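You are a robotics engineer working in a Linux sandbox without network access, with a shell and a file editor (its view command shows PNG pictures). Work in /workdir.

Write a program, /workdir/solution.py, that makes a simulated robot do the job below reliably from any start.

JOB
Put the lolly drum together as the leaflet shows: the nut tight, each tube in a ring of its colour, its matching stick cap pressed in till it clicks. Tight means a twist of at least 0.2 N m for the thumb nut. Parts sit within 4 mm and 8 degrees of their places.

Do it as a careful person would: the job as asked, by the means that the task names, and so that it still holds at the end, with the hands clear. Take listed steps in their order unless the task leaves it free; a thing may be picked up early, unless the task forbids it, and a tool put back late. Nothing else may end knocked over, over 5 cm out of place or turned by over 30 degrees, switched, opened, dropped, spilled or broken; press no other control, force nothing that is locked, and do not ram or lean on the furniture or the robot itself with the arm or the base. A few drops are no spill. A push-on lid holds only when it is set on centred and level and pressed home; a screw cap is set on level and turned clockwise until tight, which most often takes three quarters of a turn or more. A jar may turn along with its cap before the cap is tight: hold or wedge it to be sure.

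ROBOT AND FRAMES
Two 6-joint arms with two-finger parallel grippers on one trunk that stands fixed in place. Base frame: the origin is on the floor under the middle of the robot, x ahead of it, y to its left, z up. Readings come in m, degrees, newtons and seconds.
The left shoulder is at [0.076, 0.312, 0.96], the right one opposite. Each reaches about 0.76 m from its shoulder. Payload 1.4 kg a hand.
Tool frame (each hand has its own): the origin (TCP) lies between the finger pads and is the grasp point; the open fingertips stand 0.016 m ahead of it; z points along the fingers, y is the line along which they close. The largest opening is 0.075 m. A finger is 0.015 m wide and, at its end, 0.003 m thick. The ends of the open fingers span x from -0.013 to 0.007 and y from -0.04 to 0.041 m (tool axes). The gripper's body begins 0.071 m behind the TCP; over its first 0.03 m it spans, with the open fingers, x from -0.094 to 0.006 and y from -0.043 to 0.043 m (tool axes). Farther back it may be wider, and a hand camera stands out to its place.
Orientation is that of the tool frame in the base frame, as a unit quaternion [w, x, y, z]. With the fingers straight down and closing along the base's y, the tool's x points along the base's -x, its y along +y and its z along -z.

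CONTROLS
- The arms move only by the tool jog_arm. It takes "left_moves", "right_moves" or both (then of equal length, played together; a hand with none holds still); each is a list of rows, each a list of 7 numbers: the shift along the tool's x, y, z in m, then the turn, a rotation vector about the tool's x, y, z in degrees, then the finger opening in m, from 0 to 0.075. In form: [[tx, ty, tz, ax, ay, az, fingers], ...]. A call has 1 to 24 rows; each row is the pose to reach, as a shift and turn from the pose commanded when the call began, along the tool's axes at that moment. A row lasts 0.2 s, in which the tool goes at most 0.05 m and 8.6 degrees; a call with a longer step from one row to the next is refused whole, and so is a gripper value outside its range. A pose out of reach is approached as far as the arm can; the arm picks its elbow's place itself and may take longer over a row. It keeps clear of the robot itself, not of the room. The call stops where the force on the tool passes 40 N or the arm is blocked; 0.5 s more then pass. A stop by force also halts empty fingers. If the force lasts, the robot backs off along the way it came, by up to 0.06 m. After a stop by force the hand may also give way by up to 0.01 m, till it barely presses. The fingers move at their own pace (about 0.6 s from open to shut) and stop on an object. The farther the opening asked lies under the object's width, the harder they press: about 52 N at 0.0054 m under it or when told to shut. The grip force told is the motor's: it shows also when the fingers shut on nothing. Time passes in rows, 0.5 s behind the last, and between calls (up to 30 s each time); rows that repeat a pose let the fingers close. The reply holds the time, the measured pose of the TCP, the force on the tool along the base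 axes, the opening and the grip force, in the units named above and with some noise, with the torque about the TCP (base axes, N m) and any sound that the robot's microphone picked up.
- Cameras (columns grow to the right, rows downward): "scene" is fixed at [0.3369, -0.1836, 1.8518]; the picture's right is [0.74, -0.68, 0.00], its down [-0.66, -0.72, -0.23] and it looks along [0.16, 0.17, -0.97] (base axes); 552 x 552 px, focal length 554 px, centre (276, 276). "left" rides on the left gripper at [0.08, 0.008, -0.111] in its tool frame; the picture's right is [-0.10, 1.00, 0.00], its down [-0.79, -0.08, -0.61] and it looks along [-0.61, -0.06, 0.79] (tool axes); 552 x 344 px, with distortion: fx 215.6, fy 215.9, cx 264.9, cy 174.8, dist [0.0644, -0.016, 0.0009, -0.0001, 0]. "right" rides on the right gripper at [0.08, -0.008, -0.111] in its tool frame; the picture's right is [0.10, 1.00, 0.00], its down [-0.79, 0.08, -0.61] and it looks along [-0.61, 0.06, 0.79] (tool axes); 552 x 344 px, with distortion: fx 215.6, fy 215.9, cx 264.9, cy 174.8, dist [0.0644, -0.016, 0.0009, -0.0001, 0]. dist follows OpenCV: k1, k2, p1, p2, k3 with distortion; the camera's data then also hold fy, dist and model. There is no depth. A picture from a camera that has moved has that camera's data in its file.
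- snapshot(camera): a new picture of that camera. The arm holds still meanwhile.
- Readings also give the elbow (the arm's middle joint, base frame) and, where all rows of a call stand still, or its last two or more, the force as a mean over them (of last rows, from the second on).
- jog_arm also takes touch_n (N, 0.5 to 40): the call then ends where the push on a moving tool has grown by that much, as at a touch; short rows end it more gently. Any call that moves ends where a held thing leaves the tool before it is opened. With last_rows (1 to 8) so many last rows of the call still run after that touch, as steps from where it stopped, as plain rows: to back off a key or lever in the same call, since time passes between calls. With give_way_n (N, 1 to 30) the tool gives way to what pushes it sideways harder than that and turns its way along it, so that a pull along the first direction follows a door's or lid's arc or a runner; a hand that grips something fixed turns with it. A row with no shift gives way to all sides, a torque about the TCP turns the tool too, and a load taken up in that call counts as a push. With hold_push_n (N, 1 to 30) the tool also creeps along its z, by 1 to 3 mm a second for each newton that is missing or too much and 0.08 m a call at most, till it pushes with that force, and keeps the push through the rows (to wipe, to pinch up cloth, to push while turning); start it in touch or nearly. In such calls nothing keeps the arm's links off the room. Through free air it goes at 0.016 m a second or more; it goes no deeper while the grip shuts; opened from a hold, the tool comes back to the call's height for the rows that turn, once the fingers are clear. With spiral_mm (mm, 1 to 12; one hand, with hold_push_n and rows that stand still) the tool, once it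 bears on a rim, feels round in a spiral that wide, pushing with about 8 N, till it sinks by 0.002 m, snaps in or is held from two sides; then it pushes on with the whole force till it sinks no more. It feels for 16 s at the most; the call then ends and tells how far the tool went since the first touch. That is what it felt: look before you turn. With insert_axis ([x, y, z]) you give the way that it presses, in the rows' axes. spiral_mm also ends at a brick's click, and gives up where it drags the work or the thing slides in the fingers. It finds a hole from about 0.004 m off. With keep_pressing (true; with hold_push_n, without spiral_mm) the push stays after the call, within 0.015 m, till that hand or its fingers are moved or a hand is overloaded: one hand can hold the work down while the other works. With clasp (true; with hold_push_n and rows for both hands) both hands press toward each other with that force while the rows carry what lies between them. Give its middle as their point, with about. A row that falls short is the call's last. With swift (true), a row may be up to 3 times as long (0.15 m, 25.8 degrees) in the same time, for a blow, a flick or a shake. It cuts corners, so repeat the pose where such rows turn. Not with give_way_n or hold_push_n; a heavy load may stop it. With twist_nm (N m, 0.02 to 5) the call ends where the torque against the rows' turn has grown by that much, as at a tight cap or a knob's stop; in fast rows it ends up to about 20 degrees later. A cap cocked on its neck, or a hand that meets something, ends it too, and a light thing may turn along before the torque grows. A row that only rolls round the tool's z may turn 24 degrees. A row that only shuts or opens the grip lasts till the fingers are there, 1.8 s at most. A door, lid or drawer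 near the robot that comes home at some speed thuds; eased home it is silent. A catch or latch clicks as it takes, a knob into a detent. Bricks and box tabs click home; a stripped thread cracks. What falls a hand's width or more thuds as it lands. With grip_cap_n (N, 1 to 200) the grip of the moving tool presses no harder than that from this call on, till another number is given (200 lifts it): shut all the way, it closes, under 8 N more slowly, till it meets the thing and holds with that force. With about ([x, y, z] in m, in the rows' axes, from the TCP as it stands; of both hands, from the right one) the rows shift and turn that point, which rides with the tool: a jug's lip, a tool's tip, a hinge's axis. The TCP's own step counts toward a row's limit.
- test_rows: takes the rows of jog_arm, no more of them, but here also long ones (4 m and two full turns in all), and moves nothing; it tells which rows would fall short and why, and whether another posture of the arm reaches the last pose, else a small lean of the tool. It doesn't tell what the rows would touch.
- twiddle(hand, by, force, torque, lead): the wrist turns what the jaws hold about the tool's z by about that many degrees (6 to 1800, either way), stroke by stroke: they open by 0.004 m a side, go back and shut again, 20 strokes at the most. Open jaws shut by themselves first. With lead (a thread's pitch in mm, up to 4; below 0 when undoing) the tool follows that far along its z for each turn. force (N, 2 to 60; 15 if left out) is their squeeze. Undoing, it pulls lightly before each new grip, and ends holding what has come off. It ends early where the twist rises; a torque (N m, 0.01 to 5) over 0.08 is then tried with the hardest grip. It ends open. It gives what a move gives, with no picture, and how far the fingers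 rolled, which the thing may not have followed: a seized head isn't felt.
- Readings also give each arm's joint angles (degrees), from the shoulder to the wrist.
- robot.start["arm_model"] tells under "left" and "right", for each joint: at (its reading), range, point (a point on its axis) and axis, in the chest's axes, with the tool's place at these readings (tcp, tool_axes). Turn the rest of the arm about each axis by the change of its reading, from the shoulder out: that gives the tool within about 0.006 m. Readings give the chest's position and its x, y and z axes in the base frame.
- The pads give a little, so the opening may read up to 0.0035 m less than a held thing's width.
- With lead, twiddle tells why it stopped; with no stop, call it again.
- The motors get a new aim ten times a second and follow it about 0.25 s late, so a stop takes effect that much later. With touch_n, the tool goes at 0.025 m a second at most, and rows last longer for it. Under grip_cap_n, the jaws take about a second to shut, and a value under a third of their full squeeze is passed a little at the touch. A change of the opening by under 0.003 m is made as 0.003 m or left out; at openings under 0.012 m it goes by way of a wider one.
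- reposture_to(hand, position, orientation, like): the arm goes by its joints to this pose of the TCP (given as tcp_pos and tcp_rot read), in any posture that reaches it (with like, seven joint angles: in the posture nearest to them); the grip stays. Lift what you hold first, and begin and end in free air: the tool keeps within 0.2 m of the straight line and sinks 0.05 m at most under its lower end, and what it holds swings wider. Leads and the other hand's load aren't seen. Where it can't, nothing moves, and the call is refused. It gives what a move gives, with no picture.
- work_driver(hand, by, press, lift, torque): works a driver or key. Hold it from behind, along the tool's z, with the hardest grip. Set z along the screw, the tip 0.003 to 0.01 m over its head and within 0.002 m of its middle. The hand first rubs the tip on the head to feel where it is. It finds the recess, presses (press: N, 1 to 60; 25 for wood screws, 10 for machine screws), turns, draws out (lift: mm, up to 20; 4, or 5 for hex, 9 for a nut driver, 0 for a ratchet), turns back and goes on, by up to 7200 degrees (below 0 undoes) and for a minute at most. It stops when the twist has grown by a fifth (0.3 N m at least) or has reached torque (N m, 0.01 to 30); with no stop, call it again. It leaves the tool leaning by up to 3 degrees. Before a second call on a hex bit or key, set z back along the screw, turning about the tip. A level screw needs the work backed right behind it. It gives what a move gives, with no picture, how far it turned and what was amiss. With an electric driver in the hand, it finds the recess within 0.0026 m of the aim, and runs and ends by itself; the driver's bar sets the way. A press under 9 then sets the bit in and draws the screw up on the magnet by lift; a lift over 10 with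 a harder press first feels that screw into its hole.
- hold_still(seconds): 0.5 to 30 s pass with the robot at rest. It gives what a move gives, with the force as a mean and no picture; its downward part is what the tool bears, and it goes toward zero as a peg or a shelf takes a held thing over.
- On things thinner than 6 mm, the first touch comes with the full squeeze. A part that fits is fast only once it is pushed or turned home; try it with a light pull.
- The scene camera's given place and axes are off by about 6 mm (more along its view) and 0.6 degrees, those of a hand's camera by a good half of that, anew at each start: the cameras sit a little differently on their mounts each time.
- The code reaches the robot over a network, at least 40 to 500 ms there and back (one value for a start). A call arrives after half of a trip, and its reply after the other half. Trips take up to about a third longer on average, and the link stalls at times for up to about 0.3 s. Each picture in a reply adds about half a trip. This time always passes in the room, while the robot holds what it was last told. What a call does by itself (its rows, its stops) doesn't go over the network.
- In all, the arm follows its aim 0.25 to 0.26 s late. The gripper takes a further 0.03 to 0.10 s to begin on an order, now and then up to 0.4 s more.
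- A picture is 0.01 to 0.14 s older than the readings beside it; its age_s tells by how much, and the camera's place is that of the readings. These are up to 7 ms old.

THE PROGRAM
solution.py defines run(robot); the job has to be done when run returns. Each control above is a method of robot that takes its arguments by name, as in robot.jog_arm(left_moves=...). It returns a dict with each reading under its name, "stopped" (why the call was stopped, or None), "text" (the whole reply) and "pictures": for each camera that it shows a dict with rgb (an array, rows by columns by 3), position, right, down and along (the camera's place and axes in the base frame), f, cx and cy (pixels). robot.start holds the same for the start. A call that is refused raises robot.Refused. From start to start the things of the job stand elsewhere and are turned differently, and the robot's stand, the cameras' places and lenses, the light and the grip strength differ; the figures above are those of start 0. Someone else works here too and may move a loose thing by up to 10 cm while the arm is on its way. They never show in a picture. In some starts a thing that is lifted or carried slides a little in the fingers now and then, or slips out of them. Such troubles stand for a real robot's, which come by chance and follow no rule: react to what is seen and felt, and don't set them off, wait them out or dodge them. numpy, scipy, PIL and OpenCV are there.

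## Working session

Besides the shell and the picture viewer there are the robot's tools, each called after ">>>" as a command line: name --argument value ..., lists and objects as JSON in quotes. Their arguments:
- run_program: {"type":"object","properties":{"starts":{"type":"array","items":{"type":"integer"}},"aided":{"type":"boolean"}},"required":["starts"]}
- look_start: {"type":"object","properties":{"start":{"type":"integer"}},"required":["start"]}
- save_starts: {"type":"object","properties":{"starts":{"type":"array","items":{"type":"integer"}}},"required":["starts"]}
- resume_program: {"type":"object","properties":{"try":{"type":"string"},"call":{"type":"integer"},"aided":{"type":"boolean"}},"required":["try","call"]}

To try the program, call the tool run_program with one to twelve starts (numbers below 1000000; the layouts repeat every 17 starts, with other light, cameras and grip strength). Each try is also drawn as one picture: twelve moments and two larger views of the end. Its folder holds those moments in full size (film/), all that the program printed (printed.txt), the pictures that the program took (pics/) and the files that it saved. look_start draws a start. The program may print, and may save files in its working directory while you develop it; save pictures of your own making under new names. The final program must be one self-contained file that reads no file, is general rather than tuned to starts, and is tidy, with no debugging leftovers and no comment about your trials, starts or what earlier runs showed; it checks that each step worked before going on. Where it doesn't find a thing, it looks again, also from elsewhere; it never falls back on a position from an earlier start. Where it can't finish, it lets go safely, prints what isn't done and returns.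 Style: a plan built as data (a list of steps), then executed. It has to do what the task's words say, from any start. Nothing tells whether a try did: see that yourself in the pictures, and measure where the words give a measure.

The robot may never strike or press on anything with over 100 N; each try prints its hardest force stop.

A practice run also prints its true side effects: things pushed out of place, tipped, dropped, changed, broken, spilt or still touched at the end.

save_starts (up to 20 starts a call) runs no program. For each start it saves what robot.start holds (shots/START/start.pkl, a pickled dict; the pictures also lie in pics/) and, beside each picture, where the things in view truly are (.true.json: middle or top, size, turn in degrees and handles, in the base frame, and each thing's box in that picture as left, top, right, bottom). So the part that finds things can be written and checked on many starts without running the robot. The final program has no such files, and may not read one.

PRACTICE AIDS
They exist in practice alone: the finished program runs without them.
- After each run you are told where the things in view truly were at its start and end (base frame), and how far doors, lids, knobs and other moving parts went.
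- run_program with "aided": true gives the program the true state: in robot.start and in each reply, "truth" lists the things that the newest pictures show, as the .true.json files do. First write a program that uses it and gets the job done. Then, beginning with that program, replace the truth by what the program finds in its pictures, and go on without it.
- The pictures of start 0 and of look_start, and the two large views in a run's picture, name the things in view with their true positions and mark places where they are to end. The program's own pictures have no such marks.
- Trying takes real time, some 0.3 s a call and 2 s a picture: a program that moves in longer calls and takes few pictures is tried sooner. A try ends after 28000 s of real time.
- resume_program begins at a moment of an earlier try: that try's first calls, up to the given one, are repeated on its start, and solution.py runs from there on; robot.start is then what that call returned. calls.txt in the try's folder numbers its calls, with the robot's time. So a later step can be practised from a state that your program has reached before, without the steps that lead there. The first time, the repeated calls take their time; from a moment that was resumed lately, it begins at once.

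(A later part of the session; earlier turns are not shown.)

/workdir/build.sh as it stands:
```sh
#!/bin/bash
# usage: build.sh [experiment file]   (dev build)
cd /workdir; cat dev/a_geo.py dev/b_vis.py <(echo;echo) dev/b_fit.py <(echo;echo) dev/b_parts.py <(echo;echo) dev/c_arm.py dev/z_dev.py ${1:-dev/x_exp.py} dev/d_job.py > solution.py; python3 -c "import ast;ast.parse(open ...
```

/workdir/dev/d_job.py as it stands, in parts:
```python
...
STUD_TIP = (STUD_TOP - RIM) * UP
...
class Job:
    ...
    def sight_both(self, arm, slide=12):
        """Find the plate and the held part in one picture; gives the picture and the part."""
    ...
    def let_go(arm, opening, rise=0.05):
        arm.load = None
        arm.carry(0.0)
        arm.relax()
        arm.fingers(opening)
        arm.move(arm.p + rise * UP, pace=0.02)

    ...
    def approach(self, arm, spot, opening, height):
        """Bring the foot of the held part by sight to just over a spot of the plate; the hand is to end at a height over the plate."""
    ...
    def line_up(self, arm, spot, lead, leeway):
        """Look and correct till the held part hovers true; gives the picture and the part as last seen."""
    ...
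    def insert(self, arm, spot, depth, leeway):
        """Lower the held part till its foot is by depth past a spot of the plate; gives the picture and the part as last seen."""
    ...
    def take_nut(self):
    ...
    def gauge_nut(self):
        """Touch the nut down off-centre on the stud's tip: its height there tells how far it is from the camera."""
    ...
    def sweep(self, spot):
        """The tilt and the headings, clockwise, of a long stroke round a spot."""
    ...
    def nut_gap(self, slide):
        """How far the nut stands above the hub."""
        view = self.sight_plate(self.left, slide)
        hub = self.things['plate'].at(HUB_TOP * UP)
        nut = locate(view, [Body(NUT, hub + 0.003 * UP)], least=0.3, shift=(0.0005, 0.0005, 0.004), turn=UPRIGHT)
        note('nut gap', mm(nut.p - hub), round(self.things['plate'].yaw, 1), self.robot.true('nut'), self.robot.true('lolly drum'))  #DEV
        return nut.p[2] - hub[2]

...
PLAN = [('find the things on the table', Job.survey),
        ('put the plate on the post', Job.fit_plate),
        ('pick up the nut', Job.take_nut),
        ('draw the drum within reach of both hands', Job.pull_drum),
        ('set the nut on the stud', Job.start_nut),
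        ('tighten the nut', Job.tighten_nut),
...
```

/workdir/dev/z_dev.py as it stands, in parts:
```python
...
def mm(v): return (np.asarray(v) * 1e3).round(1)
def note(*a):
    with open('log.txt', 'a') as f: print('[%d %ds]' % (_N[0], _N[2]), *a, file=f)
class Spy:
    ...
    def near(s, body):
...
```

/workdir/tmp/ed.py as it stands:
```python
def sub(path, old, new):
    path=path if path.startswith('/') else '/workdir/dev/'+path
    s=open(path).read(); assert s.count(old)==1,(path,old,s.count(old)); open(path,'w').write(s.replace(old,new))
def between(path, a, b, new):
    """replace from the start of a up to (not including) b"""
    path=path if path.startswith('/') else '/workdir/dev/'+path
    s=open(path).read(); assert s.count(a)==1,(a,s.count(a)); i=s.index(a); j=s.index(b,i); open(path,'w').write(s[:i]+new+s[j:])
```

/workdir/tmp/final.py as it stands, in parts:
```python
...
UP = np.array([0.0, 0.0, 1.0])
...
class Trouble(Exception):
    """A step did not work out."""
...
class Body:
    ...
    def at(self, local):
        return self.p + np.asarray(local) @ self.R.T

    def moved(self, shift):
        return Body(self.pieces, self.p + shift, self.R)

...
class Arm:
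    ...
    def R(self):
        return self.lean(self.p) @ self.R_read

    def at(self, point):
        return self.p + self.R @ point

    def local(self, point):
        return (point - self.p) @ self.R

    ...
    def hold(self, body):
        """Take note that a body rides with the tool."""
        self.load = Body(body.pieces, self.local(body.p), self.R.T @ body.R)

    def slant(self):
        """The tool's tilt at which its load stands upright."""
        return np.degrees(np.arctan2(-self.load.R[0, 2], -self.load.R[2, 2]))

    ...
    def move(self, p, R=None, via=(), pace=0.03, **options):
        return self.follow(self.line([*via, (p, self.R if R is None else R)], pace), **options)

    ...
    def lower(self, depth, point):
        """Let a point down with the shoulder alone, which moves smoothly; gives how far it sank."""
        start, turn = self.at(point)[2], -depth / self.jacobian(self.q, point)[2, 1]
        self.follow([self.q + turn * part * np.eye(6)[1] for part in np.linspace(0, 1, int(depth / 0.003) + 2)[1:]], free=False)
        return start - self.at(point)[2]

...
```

View /workdir/tmp/a.png

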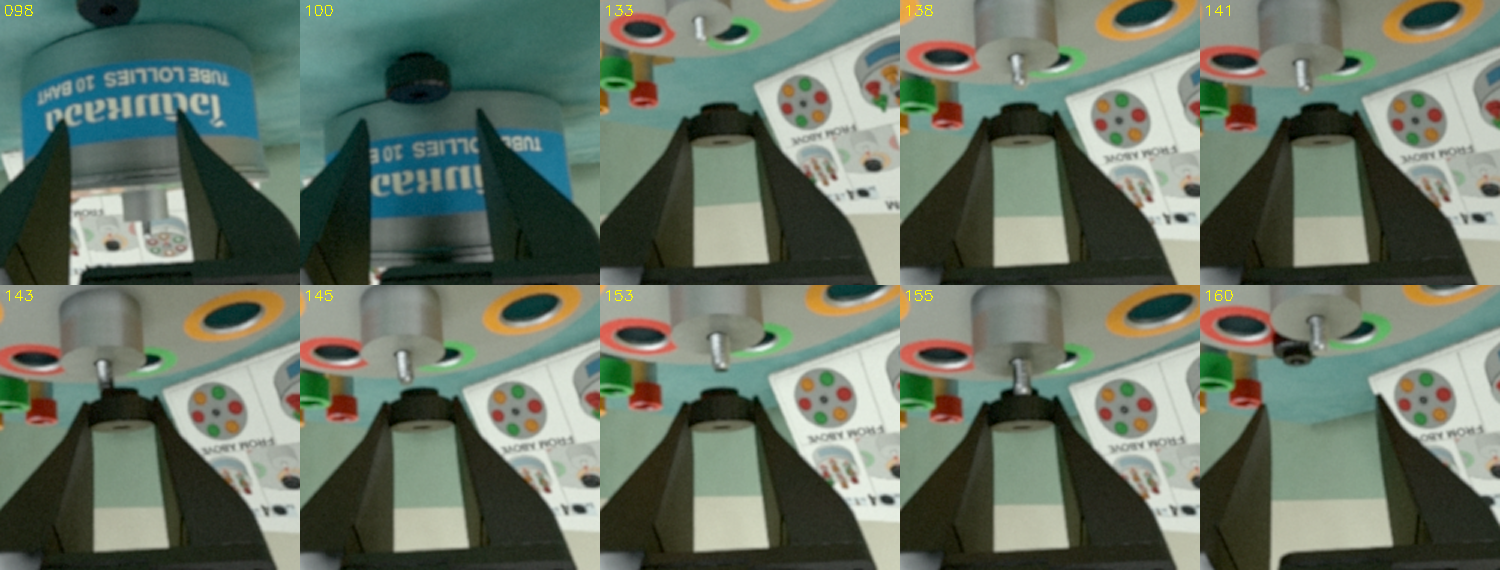

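```bash
cd /workdir && python3 - <<'E'
import sys;sys.path.insert(0,'tmp')
from ed import *
between('d_job.py',"    def gauge_nut(self):","    def sweep(self, spot):",'''    def gauge_nut(self):
        """Touch the nut down off-centre on the stud's tip; gives the spot of the plate at which the tip then seems to be."""
        arm = self.left
        beside = STUD_TIP + 0.007 * arm.R[:, 1] * (1, 1, 0) @ self.things['plate'].R
        _, held = self.line_up(arm, beside, 0.0, 0.0015)
        arm.lower(held.p[2] - self.things['plate'].at(STUD_TIP)[2] + 0.011, arm.local(held.p))
        view, held = self.sight_both(arm)
        ray, high = (held.p - view.p) / np.linalg.norm(held.p - view.p), held.p[2] - self.things['plate'].at(STUD_TIP)[2]
        note('gauged', round(arm.slant()), round(ray[2], 2), mm(held.p - self.things['plate'].at(STUD_TIP)), self.robot.near(held))  #DEV
        if abs(high) > 0.008:
            raise Trouble('the nut has not met the stud')
        # The nut's height tells how far it is from the camera, the better the more steeply that looks down.
        shift = -high * ray[2] / (ray[2] ** 2 + 0.12) * ray
        arm.hold(held.moved(shift))
        arm.move(arm.p + 0.007 * UP, pace=0.005, free=False)
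        return STUD_TIP + (high + shift[2]) * UP

    def start_nut(self):
        arm = self.left
        if 'nut' in self.done:
            return
        self.take_nut()
        self.approach(arm, STUD_TIP, 0.05, STUD_TIP[2] + 0.02)
        self.insert(arm, self.gauge_nut(), 0.007, 0.0007)
        self.done.add('nut')
        self.let_go(arm, 0.05, 0.02)
        self.nut_gap(20)

''')
E
cat > dev/x_nut.py <<'E'
NOSCENE = False
def trick(job, arm, name): pass
def dev_start(job):
    del PLAN[5:]
    return job, 0
def save_state(job, tag): pass
E
./build.sh dev/x_nut.py >/dev/null
cat > tmp/nut.sh <<'E'
for d in /workdir/runs/$1_*; do echo "## ${d##*/} $(awk '/===== 2 /,/===== 3 /' $d/log.txt | grep -E 'choose|shut' | sed 's/  */ /g; s/^\[[0-9]* [0-9]*s\]//' | cut -c1-52| tr '\n' ';')"; awk '/===== 4 /,/===== 5 /' $d/log.txt | grep -E "TRICK|gauged|landed|TROUBLE|felt" | sed 's/  */ /g; s/^\[[0-9]* [0-9]*s\]//' | tr '\n' ';' | cut -c1-520; echo; done
E
```

```text
(no output)
```

>>> run_program --starts '[202,83,100,134,73,90]' --aided true

```text
start 202: the program ran to its end; ended at 187 s after 102 calls; force stops 0; side effects: none; picture: runs/036_start202/film.png
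truly, at the start (base frame, m): lolly drum middle [0.591, 0.04, 0.787], turned -91.0 degrees; drum plate middle [0.673, 0.268, 0.734], turned -97.0 degrees; red lolly tube middle [0.576, -0.195, 0.774], turned -120.0 degrees; green lolly tube middle [0.521, -0.163, 0.774], turned -120.0 degrees; orange lolly tube middle [0.544, -0.25, 0.774], turned -120.0 degrees; red lolly tube middle [0.457, -0.274, 0.774], turned -120.0 degrees; green lolly tube middle [0.513, -0.306, 0.774], turned -120.0 degrees; orange lolly tube middle [0.489, -0.218, 0.774], turned -120.0 degrees; thumb nut middle [0.458, 0.039, 0.728], turned -89.0 degrees; red stick cap middle [0.453, 0.255, 0.771], turned -87.0 degrees; green stick cap middle [0.509, 0.259, 0.771], turned -87.0 degrees; orange stick cap middle [0.447, 0.363, 0.771], turned -87.0 degrees; red stick cap middle [0.506, 0.313, 0.771], turned -87.0 degrees; green stick cap middle [0.45, 0.309, 0.771], turned -87.0 degrees; orange stick cap middle [0.503, 0.366, 0.771], turned -87.0 degrees; stick holder middle [0.478, 0.311, 0.747], turned -87.0 degrees
truly, at the end (base frame, m): lolly drum middle [0.479, -0.008, 0.787], turned -94.0 degrees; drum plate middle [0.479, -0.008, 0.826], turned -92.0 degrees; red lolly tube middle [0.576, -0.195, 0.774], turned -120.0 degrees; green lolly tube middle [0.521, -0.163, 0.774], turned -120.0 degrees; orange lolly tube middle [0.544, -0.25, 0.774], turned -120.0 degrees; red lolly tube middle [0.457, -0.274, 0.774], turned -120.0 degrees; green lolly tube middle [0.513, -0.306, 0.774], turned -120.0 degrees; orange lolly tube middle [0.489, -0.218, 0.774], turned -120.0 degrees; thumb nut middle [0.479, -0.008, 0.855], turned -122.0 degrees; red stick cap middle [0.453, 0.255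, 0.771], turned -87.0 degrees; green stick cap middle [0.509, 0.259, 0.771], turned -87.0 degrees; orange stick cap middle [0.447, 0.363, 0.771], turned -87.0 degrees; red stick cap middle [0.506, 0.313, 0.771], turned -87.0 degrees; green stick cap middle [0.45, 0.309, 0.771], turned -87.0 degrees; orange stick cap middle [0.503, 0.366, 0.771], turned -87.0 degrees; stick holder middle [0.478, 0.311, 0.747], turned -87.0 degrees
The lolly drum is put together.

start 83: the program ran to its end; ended at 189 s after 123 calls; force stops 0; side effects: none; picture: runs/036_start83/film.png
truly, at the start (base frame, m): lolly drum middle [0.591, 0.039, 0.787], turned -91.0 degrees; drum plate middle [0.673, 0.268, 0.734], turned -97.0 degrees; red lolly tube middle [0.576, -0.195, 0.774], turned -120.0 degrees; green lolly tube middle [0.521, -0.163, 0.774], turned -120.0 degrees; orange lolly tube middle [0.544, -0.251, 0.774], turned -120.0 degrees; red lolly tube middle [0.457, -0.274, 0.774], turned -120.0 degrees; green lolly tube middle [0.512, -0.306, 0.774], turned -120.0 degrees; orange lolly tube middle [0.489, -0.219, 0.774], turned -120.0 degrees; thumb nut middle [0.458, 0.038, 0.728], turned -89.0 degrees; red stick cap middle [0.453, 0.255, 0.771], turned -87.0 degrees; green stick cap middle [0.509, 0.258, 0.771], turned -87.0 degrees; orange stick cap middle [0.447, 0.363, 0.771], turned -87.0 degrees; red stick cap middle [0.506, 0.312, 0.771], turned -87.0 degrees; green stick cap middle [0.45, 0.309, 0.771], turned -87.0 degrees; orange stick cap middle [0.503, 0.366, 0.771], turned -87.0 degrees; stick holder middle [0.478, 0.311, 0.747], turned -87.0 degrees
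truly, at the end (base frame, m): lolly drum middle [0.478, -0.003, 0.787], turned -92.0 degrees; drum plate middle [0.478, -0.004, 0.826], turned -92.0 degrees; red lolly tube middle [0.576, -0.195, 0.774], turned -120.0 degrees; green lolly tube middle [0.521, -0.163, 0.774], turned -120.0 degrees; orange lolly tube middle [0.544, -0.251, 0.774], turned -120.0 degrees; red lolly tube middle [0.457, -0.274, 0.774], turned -120.0 degrees; green lolly tube middle [0.512, -0.306, 0.774], turned -120.0 degrees; orange lolly tube middle [0.489, -0.219, 0.774], turned -120.0 degrees; thumb nut middle [0.478, -0.003, 0.855], turned -120.0 degrees; red stick cap middle [0.453, 0.255, 0.771], turned -87.0 degrees; green stick cap middle [0.509, 0.258, 0.771], turned -87.0 degrees; orange stick cap middle [0.447, 0.363, 0.771], turned -87.0 degrees; red stick cap middle [0.506, 0.312, 0.771], turned -87.0 degrees; green stick cap middle [0.45, 0.309, 0.771], turned -87.0 degrees; orange stick cap middle [0.503, 0.366, 0.771], turned -87.0 degrees; stick holder middle [0.478, 0.311, 0.747], turned -87.0 degrees
Trying to put the plate on the post: a part has slipped out of the left hand.
The lolly drum is put together.

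start 100: the program ran to its end; ended at 144 s after 100 calls; force stops 0; side effects: none; picture: runs/036_start100/film.png
truly, at the start (base frame, m): lolly drum middle [0.591, 0.039, 0.787], turned -91.0 degrees; drum plate middle [0.673, 0.268, 0.734], turned -97.0 degrees; red lolly tube middle [0.576, -0.195, 0.774], turned -120.0 degrees; green lolly tube middle [0.521, -0.163, 0.774], turned -120.0 degrees; orange lolly tube middle [0.544, -0.251, 0.774], turned -120.0 degrees; red lolly tube middle [0.457, -0.274, 0.774], turned -120.0 degrees; green lolly tube middle [0.512, -0.306, 0.774], turned -120.0 degrees; orange lolly tube middle [0.489, -0.219, 0.774], turned -120.0 degrees; thumb nut middle [0.458, 0.038, 0.728], turned -89.0 degrees; red stick cap middle [0.453, 0.255, 0.771], turned -87.0 degrees; green stick cap middle [0.509, 0.258, 0.771], turned -87.0 degrees; orange stick cap middle [0.447, 0.363, 0.771], turned -87.0 degrees; red stick cap middle [0.506, 0.312, 0.771], turned -87.0 degrees; green stick cap middle [0.45, 0.309, 0.771], turned -87.0 degrees; orange stick cap middle [0.503, 0.366, 0.771], turned -87.0 degrees; stick holder middle [0.478, 0.311, 0.747], turned -87.0 degrees
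truly, at the end (base frame, m): lolly drum middle [0.478, -0.011, 0.787], turned -96.0 degrees; drum plate middle [0.478, -0.012, 0.826], turned -93.0 degrees; red lolly tube middle [0.576, -0.195, 0.774], turned -120.0 degrees; green lolly tube middle [0.521, -0.163, 0.774], turned -120.0 degrees; orange lolly tube middle [0.544, -0.251, 0.774], turned -120.0 degrees; red lolly tube middle [0.457, -0.274, 0.774], turned -120.0 degrees; green lolly tube middle [0.512, -0.306, 0.774], turned -120.0 degrees; orange lolly tube middle [0.489, -0.219, 0.774], turned -120.0 degrees; thumb nut middle [0.478, -0.011, 0.855], turned -130.0 degrees; red stick cap middle [0.453, 0.255, 0.771], turned -87.0 degrees; green stick cap middle [0.509, 0.258, 0.771], turned -87.0 degrees; orange stick cap middle [0.447, 0.363, 0.771], turned -87.0 degrees; red stick cap middle [0.506, 0.312, 0.771], turned -87.0 degrees; green stick cap middle [0.45, 0.309, 0.771], turned -87.0 degrees; orange stick cap middle [0.503, 0.366, 0.771], turned -87.0 degrees; stick holder middle [0.478, 0.311, 0.747], turned -87.0 degrees
The lolly drum is put together.

start 134: the program ran to its end; ended at 159 s after 118 calls; force stops 0; side effects: none; picture: runs/036_start134/film.png
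truly, at the start (base frame, m): lolly drum middle [0.591, 0.039, 0.787], turned -91.0 degrees; drum plate middle [0.673, 0.268, 0.734], turned -97.0 degrees; red lolly tube middle [0.576, -0.195, 0.774], turned -120.0 degrees; green lolly tube middle [0.521, -0.163, 0.774], turned -120.0 degrees; orange lolly tube middle [0.544, -0.251, 0.774], turned -120.0 degrees; red lolly tube middle [0.457, -0.274, 0.774], turned -120.0 degrees; green lolly tube middle [0.512, -0.306, 0.774], turned -120.0 degrees; orange lolly tube middle [0.489, -0.219, 0.774], turned -120.0 degrees; thumb nut middle [0.458, 0.038, 0.728], turned -89.0 degrees; red stick cap middle [0.453, 0.255, 0.771], turned -87.0 degrees; green stick cap middle [0.509, 0.258, 0.771], turned -87.0 degrees; orange stick cap middle [0.447, 0.363, 0.771], turned -87.0 degrees; red stick cap middle [0.506, 0.312, 0.771], turned -87.0 degrees; green stick cap middle [0.45, 0.309, 0.771], turned -87.0 degrees; orange stick cap middle [0.503, 0.366, 0.771], turned -87.0 degrees; stick holder middle [0.478, 0.311, 0.747], turned -87.0 degrees
truly, at the end (base frame, m): lolly drum middle [0.479, -0.012, 0.787], turned -95.0 degrees; drum plate middle [0.479, -0.012, 0.826], turned -93.0 degrees; red lolly tube middle [0.576, -0.195, 0.774], turned -120.0 degrees; green lolly tube middle [0.521, -0.163, 0.774], turned -120.0 degrees; orange lolly tube middle [0.544, -0.251, 0.774], turned -120.0 degrees; red lolly tube middle [0.457, -0.274, 0.774], turned -120.0 degrees; green lolly tube middle [0.512, -0.306, 0.774], turned -120.0 degrees; orange lolly tube middle [0.489, -0.219, 0.774], turned -120.0 degrees; thumb nut middle [0.479, -0.012, 0.855], turned -129.0 degrees; red stick cap middle [0.453, 0.255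, 0.771], turned -87.0 degrees; green stick cap middle [0.509, 0.258, 0.771], turned -87.0 degrees; orange stick cap middle [0.447, 0.363, 0.771], turned -87.0 degrees; red stick cap middle [0.506, 0.312, 0.771], turned -87.0 degrees; green stick cap middle [0.45, 0.309, 0.771], turned -87.0 degrees; orange stick cap middle [0.503, 0.366, 0.771], turned -87.0 degrees; stick holder middle [0.478, 0.311, 0.747], turned -87.0 degrees
The lolly drum is put together.

start 73: the program ran to its end; ended at 154 s after 111 calls; force stops 0; side effects: none; picture: runs/036_start73/film.png
truly, at the start (base frame, m): lolly drum middle [0.568, 0.042, 0.787], turned -89.0 degrees; drum plate middle [0.658, 0.266, 0.734], turned -88.0 degrees; red lolly tube middle [0.512, -0.151, 0.774], turned -73.0 degrees; green lolly tube middle [0.451, -0.17, 0.774], turned -73.0 degrees; orange lolly tube middle [0.531, -0.213, 0.774], turned -73.0 degrees; red lolly tube middle [0.489, -0.293, 0.774], turned -73.0 degrees; green lolly tube middle [0.55, -0.274, 0.774], turned -73.0 degrees; orange lolly tube middle [0.47, -0.231, 0.774], turned -73.0 degrees; thumb nut middle [0.432, 0.05, 0.728], turned -114.0 degrees; red stick cap middle [0.433, 0.2, 0.771], turned -103.0 degrees; green stick cap middle [0.488, 0.187, 0.771], turned -103.0 degrees; orange stick cap middle [0.458, 0.305, 0.771], turned -103.0 degrees; red stick cap middle [0.5, 0.24, 0.771], turned -103.0 degrees; green stick cap middle [0.446, 0.253, 0.771], turned -103.0 degrees; orange stick cap middle [0.513, 0.292, 0.771], turned -103.0 degrees; stick holder middle [0.473, 0.246, 0.747], turned -103.0 degrees
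truly, at the end (base frame, m): lolly drum middle [0.475, 0.0, 0.787], turned -92.0 degrees; drum plate middle [0.475, -0.001, 0.826], turned -90.0 degrees; red lolly tube middle [0.512, -0.151, 0.774], turned -73.0 degrees; green lolly tube middle [0.451, -0.17, 0.774], turned -73.0 degrees; orange lolly tube middle [0.531, -0.213, 0.774], turned -73.0 degrees; red lolly tube middle [0.489, -0.293, 0.774], turned -73.0 degrees; green lolly tube middle [0.55, -0.274, 0.774], turned -73.0 degrees; orange lolly tube middle [0.47, -0.231, 0.774], turned -73.0 degrees; thumb nut middle [0.475, 0.0, 0.855], turned -152.0 degrees; red stick cap middle [0.433, 0.2, 0.771], turned -103.0 degrees; green stick cap middle [0.488, 0.187, 0.771], turned -103.0 degrees; orange stick cap middle [0.458, 0.305, 0.771], turned -103.0 degrees; red stick cap middle [0.5, 0.24, 0.771], turned -103.0 degrees; green stick cap middle [0.446, 0.253, 0.771], turned -103.0 degrees; orange stick cap middle [0.513, 0.292, 0.771], turned -103.0 degrees; stick holder middle [0.473, 0.246, 0.747], turned -103.0 degrees
The lolly drum is put together.

start 90: the program ran to its end; ended at 159 s after 92 calls; force stops 0; side effects: none; picture: runs/036_start90/film.png
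truly, at the start (base frame, m): lolly drum middle [0.568, 0.042, 0.787], turned -89.0 degrees; drum plate middle [0.658, 0.266, 0.734], turned -88.0 degrees; red lolly tube middle [0.512, -0.151, 0.774], turned -73.0 degrees; green lolly tube middle [0.451, -0.17, 0.774], turned -73.0 degrees; orange lolly tube middle [0.531, -0.213, 0.774], turned -73.0 degrees; red lolly tube middle [0.489, -0.293, 0.774], turned -73.0 degrees; green lolly tube middle [0.55, -0.274, 0.774], turned -73.0 degrees; orange lolly tube middle [0.47, -0.231, 0.774], turned -73.0 degrees; thumb nut middle [0.432, 0.05, 0.728], turned -114.0 degrees; red stick cap middle [0.433, 0.2, 0.771], turned -103.0 degrees; green stick cap middle [0.488, 0.187, 0.771], turned -103.0 degrees; orange stick cap middle [0.458, 0.305, 0.771], turned -103.0 degrees; red stick cap middle [0.5, 0.24, 0.771], turned -103.0 degrees; green stick cap middle [0.446, 0.253, 0.771], turned -103.0 degrees; orange stick cap middle [0.513, 0.292, 0.771], turned -103.0 degrees; stick holder middle [0.473, 0.246, 0.747], turned -103.0 degrees
truly, at the end (base frame, m): lolly drum middle [0.474, -0.003, 0.787], turned -90.0 degrees; drum plate middle [0.473, -0.004, 0.826], turned -89.0 degrees; red lolly tube middle [0.512, -0.151, 0.774], turned -73.0 degrees; green lolly tube middle [0.451, -0.17, 0.774], turned -73.0 degrees; orange lolly tube middle [0.531, -0.213, 0.774], turned -73.0 degrees; red lolly tube middle [0.489, -0.293, 0.774], turned -73.0 degrees; green lolly tube middle [0.55, -0.274, 0.774], turned -73.0 degrees; orange lolly tube middle [0.47, -0.231, 0.774], turned -73.0 degrees; thumb nut middle [0.474, -0.003, 0.855], turned -150.0 degrees; red stick cap middle [0.433, 0.2, 0.771], turned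 -103.0 degrees; green stick cap middle [0.488, 0.187, 0.771], turned -103.0 degrees; orange stick cap middle [0.458, 0.305, 0.771], turned -103.0 degrees; red stick cap middle [0.5, 0.24, 0.771], turned -103.0 degrees; green stick cap middle [0.446, 0.253, 0.771], turned -103.0 degrees; orange stick cap middle [0.513, 0.292, 0.771], turned -103.0 degrees; stick holder middle [0.473, 0.246, 0.747], turned -103.0 degrees
The lolly drum is put together.
```

```bash
cd /workdir && bash tmp/nut.sh 036
```

```text
## 036_start100  choose left [458. 30. 738.] [42. 3. 38.] ahead -34; shut [0.7 1.3 0.2] 0.0286 [-1.3 2. 3.1];
 gauged 38 -0.38 [ 4.7 5.7 -0.1] T [ 5. 6. 36.] tilt 0; landed [ 0.3 0.7 -6.5] T [ 0. 1. 29.] tilt 0;

## 036_start134  choose left [452. 34. 738.] [36. 3. 32.] ahead -34; shut [ 1.5 -0.1 0.8] 0.0288 [ 1.4 -0.6 -0.1];
 gauged 33 -0.51 [ 4.2 5.2 -1.2] T [ 3. 6. 36.] tilt 1; landed [ 0.5 -0.1 -6.8] T [ 0. 0. 29.] tilt 0;

## 036_start202  choose left [476. 36. 738.] [64. -2. 44.] ahead -32; shut [-0.1 1. -1.7] 0.0291 [ 1.1 -0.6 1.2];
 gauged 44 -0.3 [ 3. 5.5 -0.2] T [ 4. 5. 36.] tilt 0; landed [-1.2 1.9 -6.1] T [ 0. 0. 29.] tilt 0;

## 036_start73  choose left [430. 44. 738.] [36. 3. 32.] ahead -35; shut [-0.3 1.5 -1.1] 0.0271 [-0.1 -1.2 2.2];
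 gauged 32 -0.47 [ 5. 5.2 -1.4] T [ 2. 8. 36.] tilt 1; landed [ 1.5 -1. -6.9] T [ 0. 1. 29.] tilt 0;

## 036_start83  choose left [456. 40. 738.] [40. -3. 36.] ahead -33; shut [ 0.7 -0.2 0.2] 0.0286 [ 0.8 -0.3 -0.7];
 gauged 36 -0.41 [ 4.3 5.4 -0.1] T [ 4. 6. 36.] tilt 1; landed [ 0.9 0. -6.6] T [ 0. 1. 29.] tilt 0;

## 036_start90  choose left [432. 50. 738.] [37. -4. 34.] ahead -34; shut [ 0.3 -2. -0.3] 0.0269 [ 0. -0.9 2.1];
 gauged 34 -0.47 [ 4.4 5.9 -1.1] T [ 3. 8. 36.] tilt 1; landed [ 1.2 -0.3 -6.8] T [ 1. 1. 29.] tilt 0;
```

```bash
cd /workdir && ls && wc -l dev/*.py && cat final.sh
```

```text
build.sh
dev
final.sh
old
pics
runs
shots
solution.py
start0
tmp
    63 dev/a_geo.py
   187 dev/b_fit.py
   102 dev/b_parts.py
    71 dev/b_vis.py
    32 dev/base0.py
   311 dev/c_arm.py
   772 dev/d_job.py
    50 dev/dbg.py
    21 dev/e1.py
    61 dev/e10.py
    15 dev/e11.py
     5 dev/e12.py
    13 dev/e13.py
    22 dev/e2.py
    25 dev/e3.py
    33 dev/e4.py
    25 dev/e5.py
    20 dev/e6.py
    66 dev/e7.py
    46 dev/e8.py
    36 dev/e9.py
     6 dev/head.py
   224 dev/old_job.py
   240 dev/vis.py
     3 dev/x_exp.py
     6 dev/x_nut.py
    70 dev/z_dev.py
  2525 total
#!/bin/bash
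# final build: strips the lines tagged #DEV
cd /workdir; cat dev/head.py dev/a_geo.py dev/b_vis.py <(echo;echo) dev/b_fit.py <(echo;echo) dev/b_parts.py <(echo;echo) dev/c_arm.py dev/d_job.py | grep -v '#DEV$' > ${1:-solution.py}
python3 -c "import ast;ast.parse(open('${1:-solution.py}').read())"; python3 tmp/lint.py ${1:-solution.py}
```

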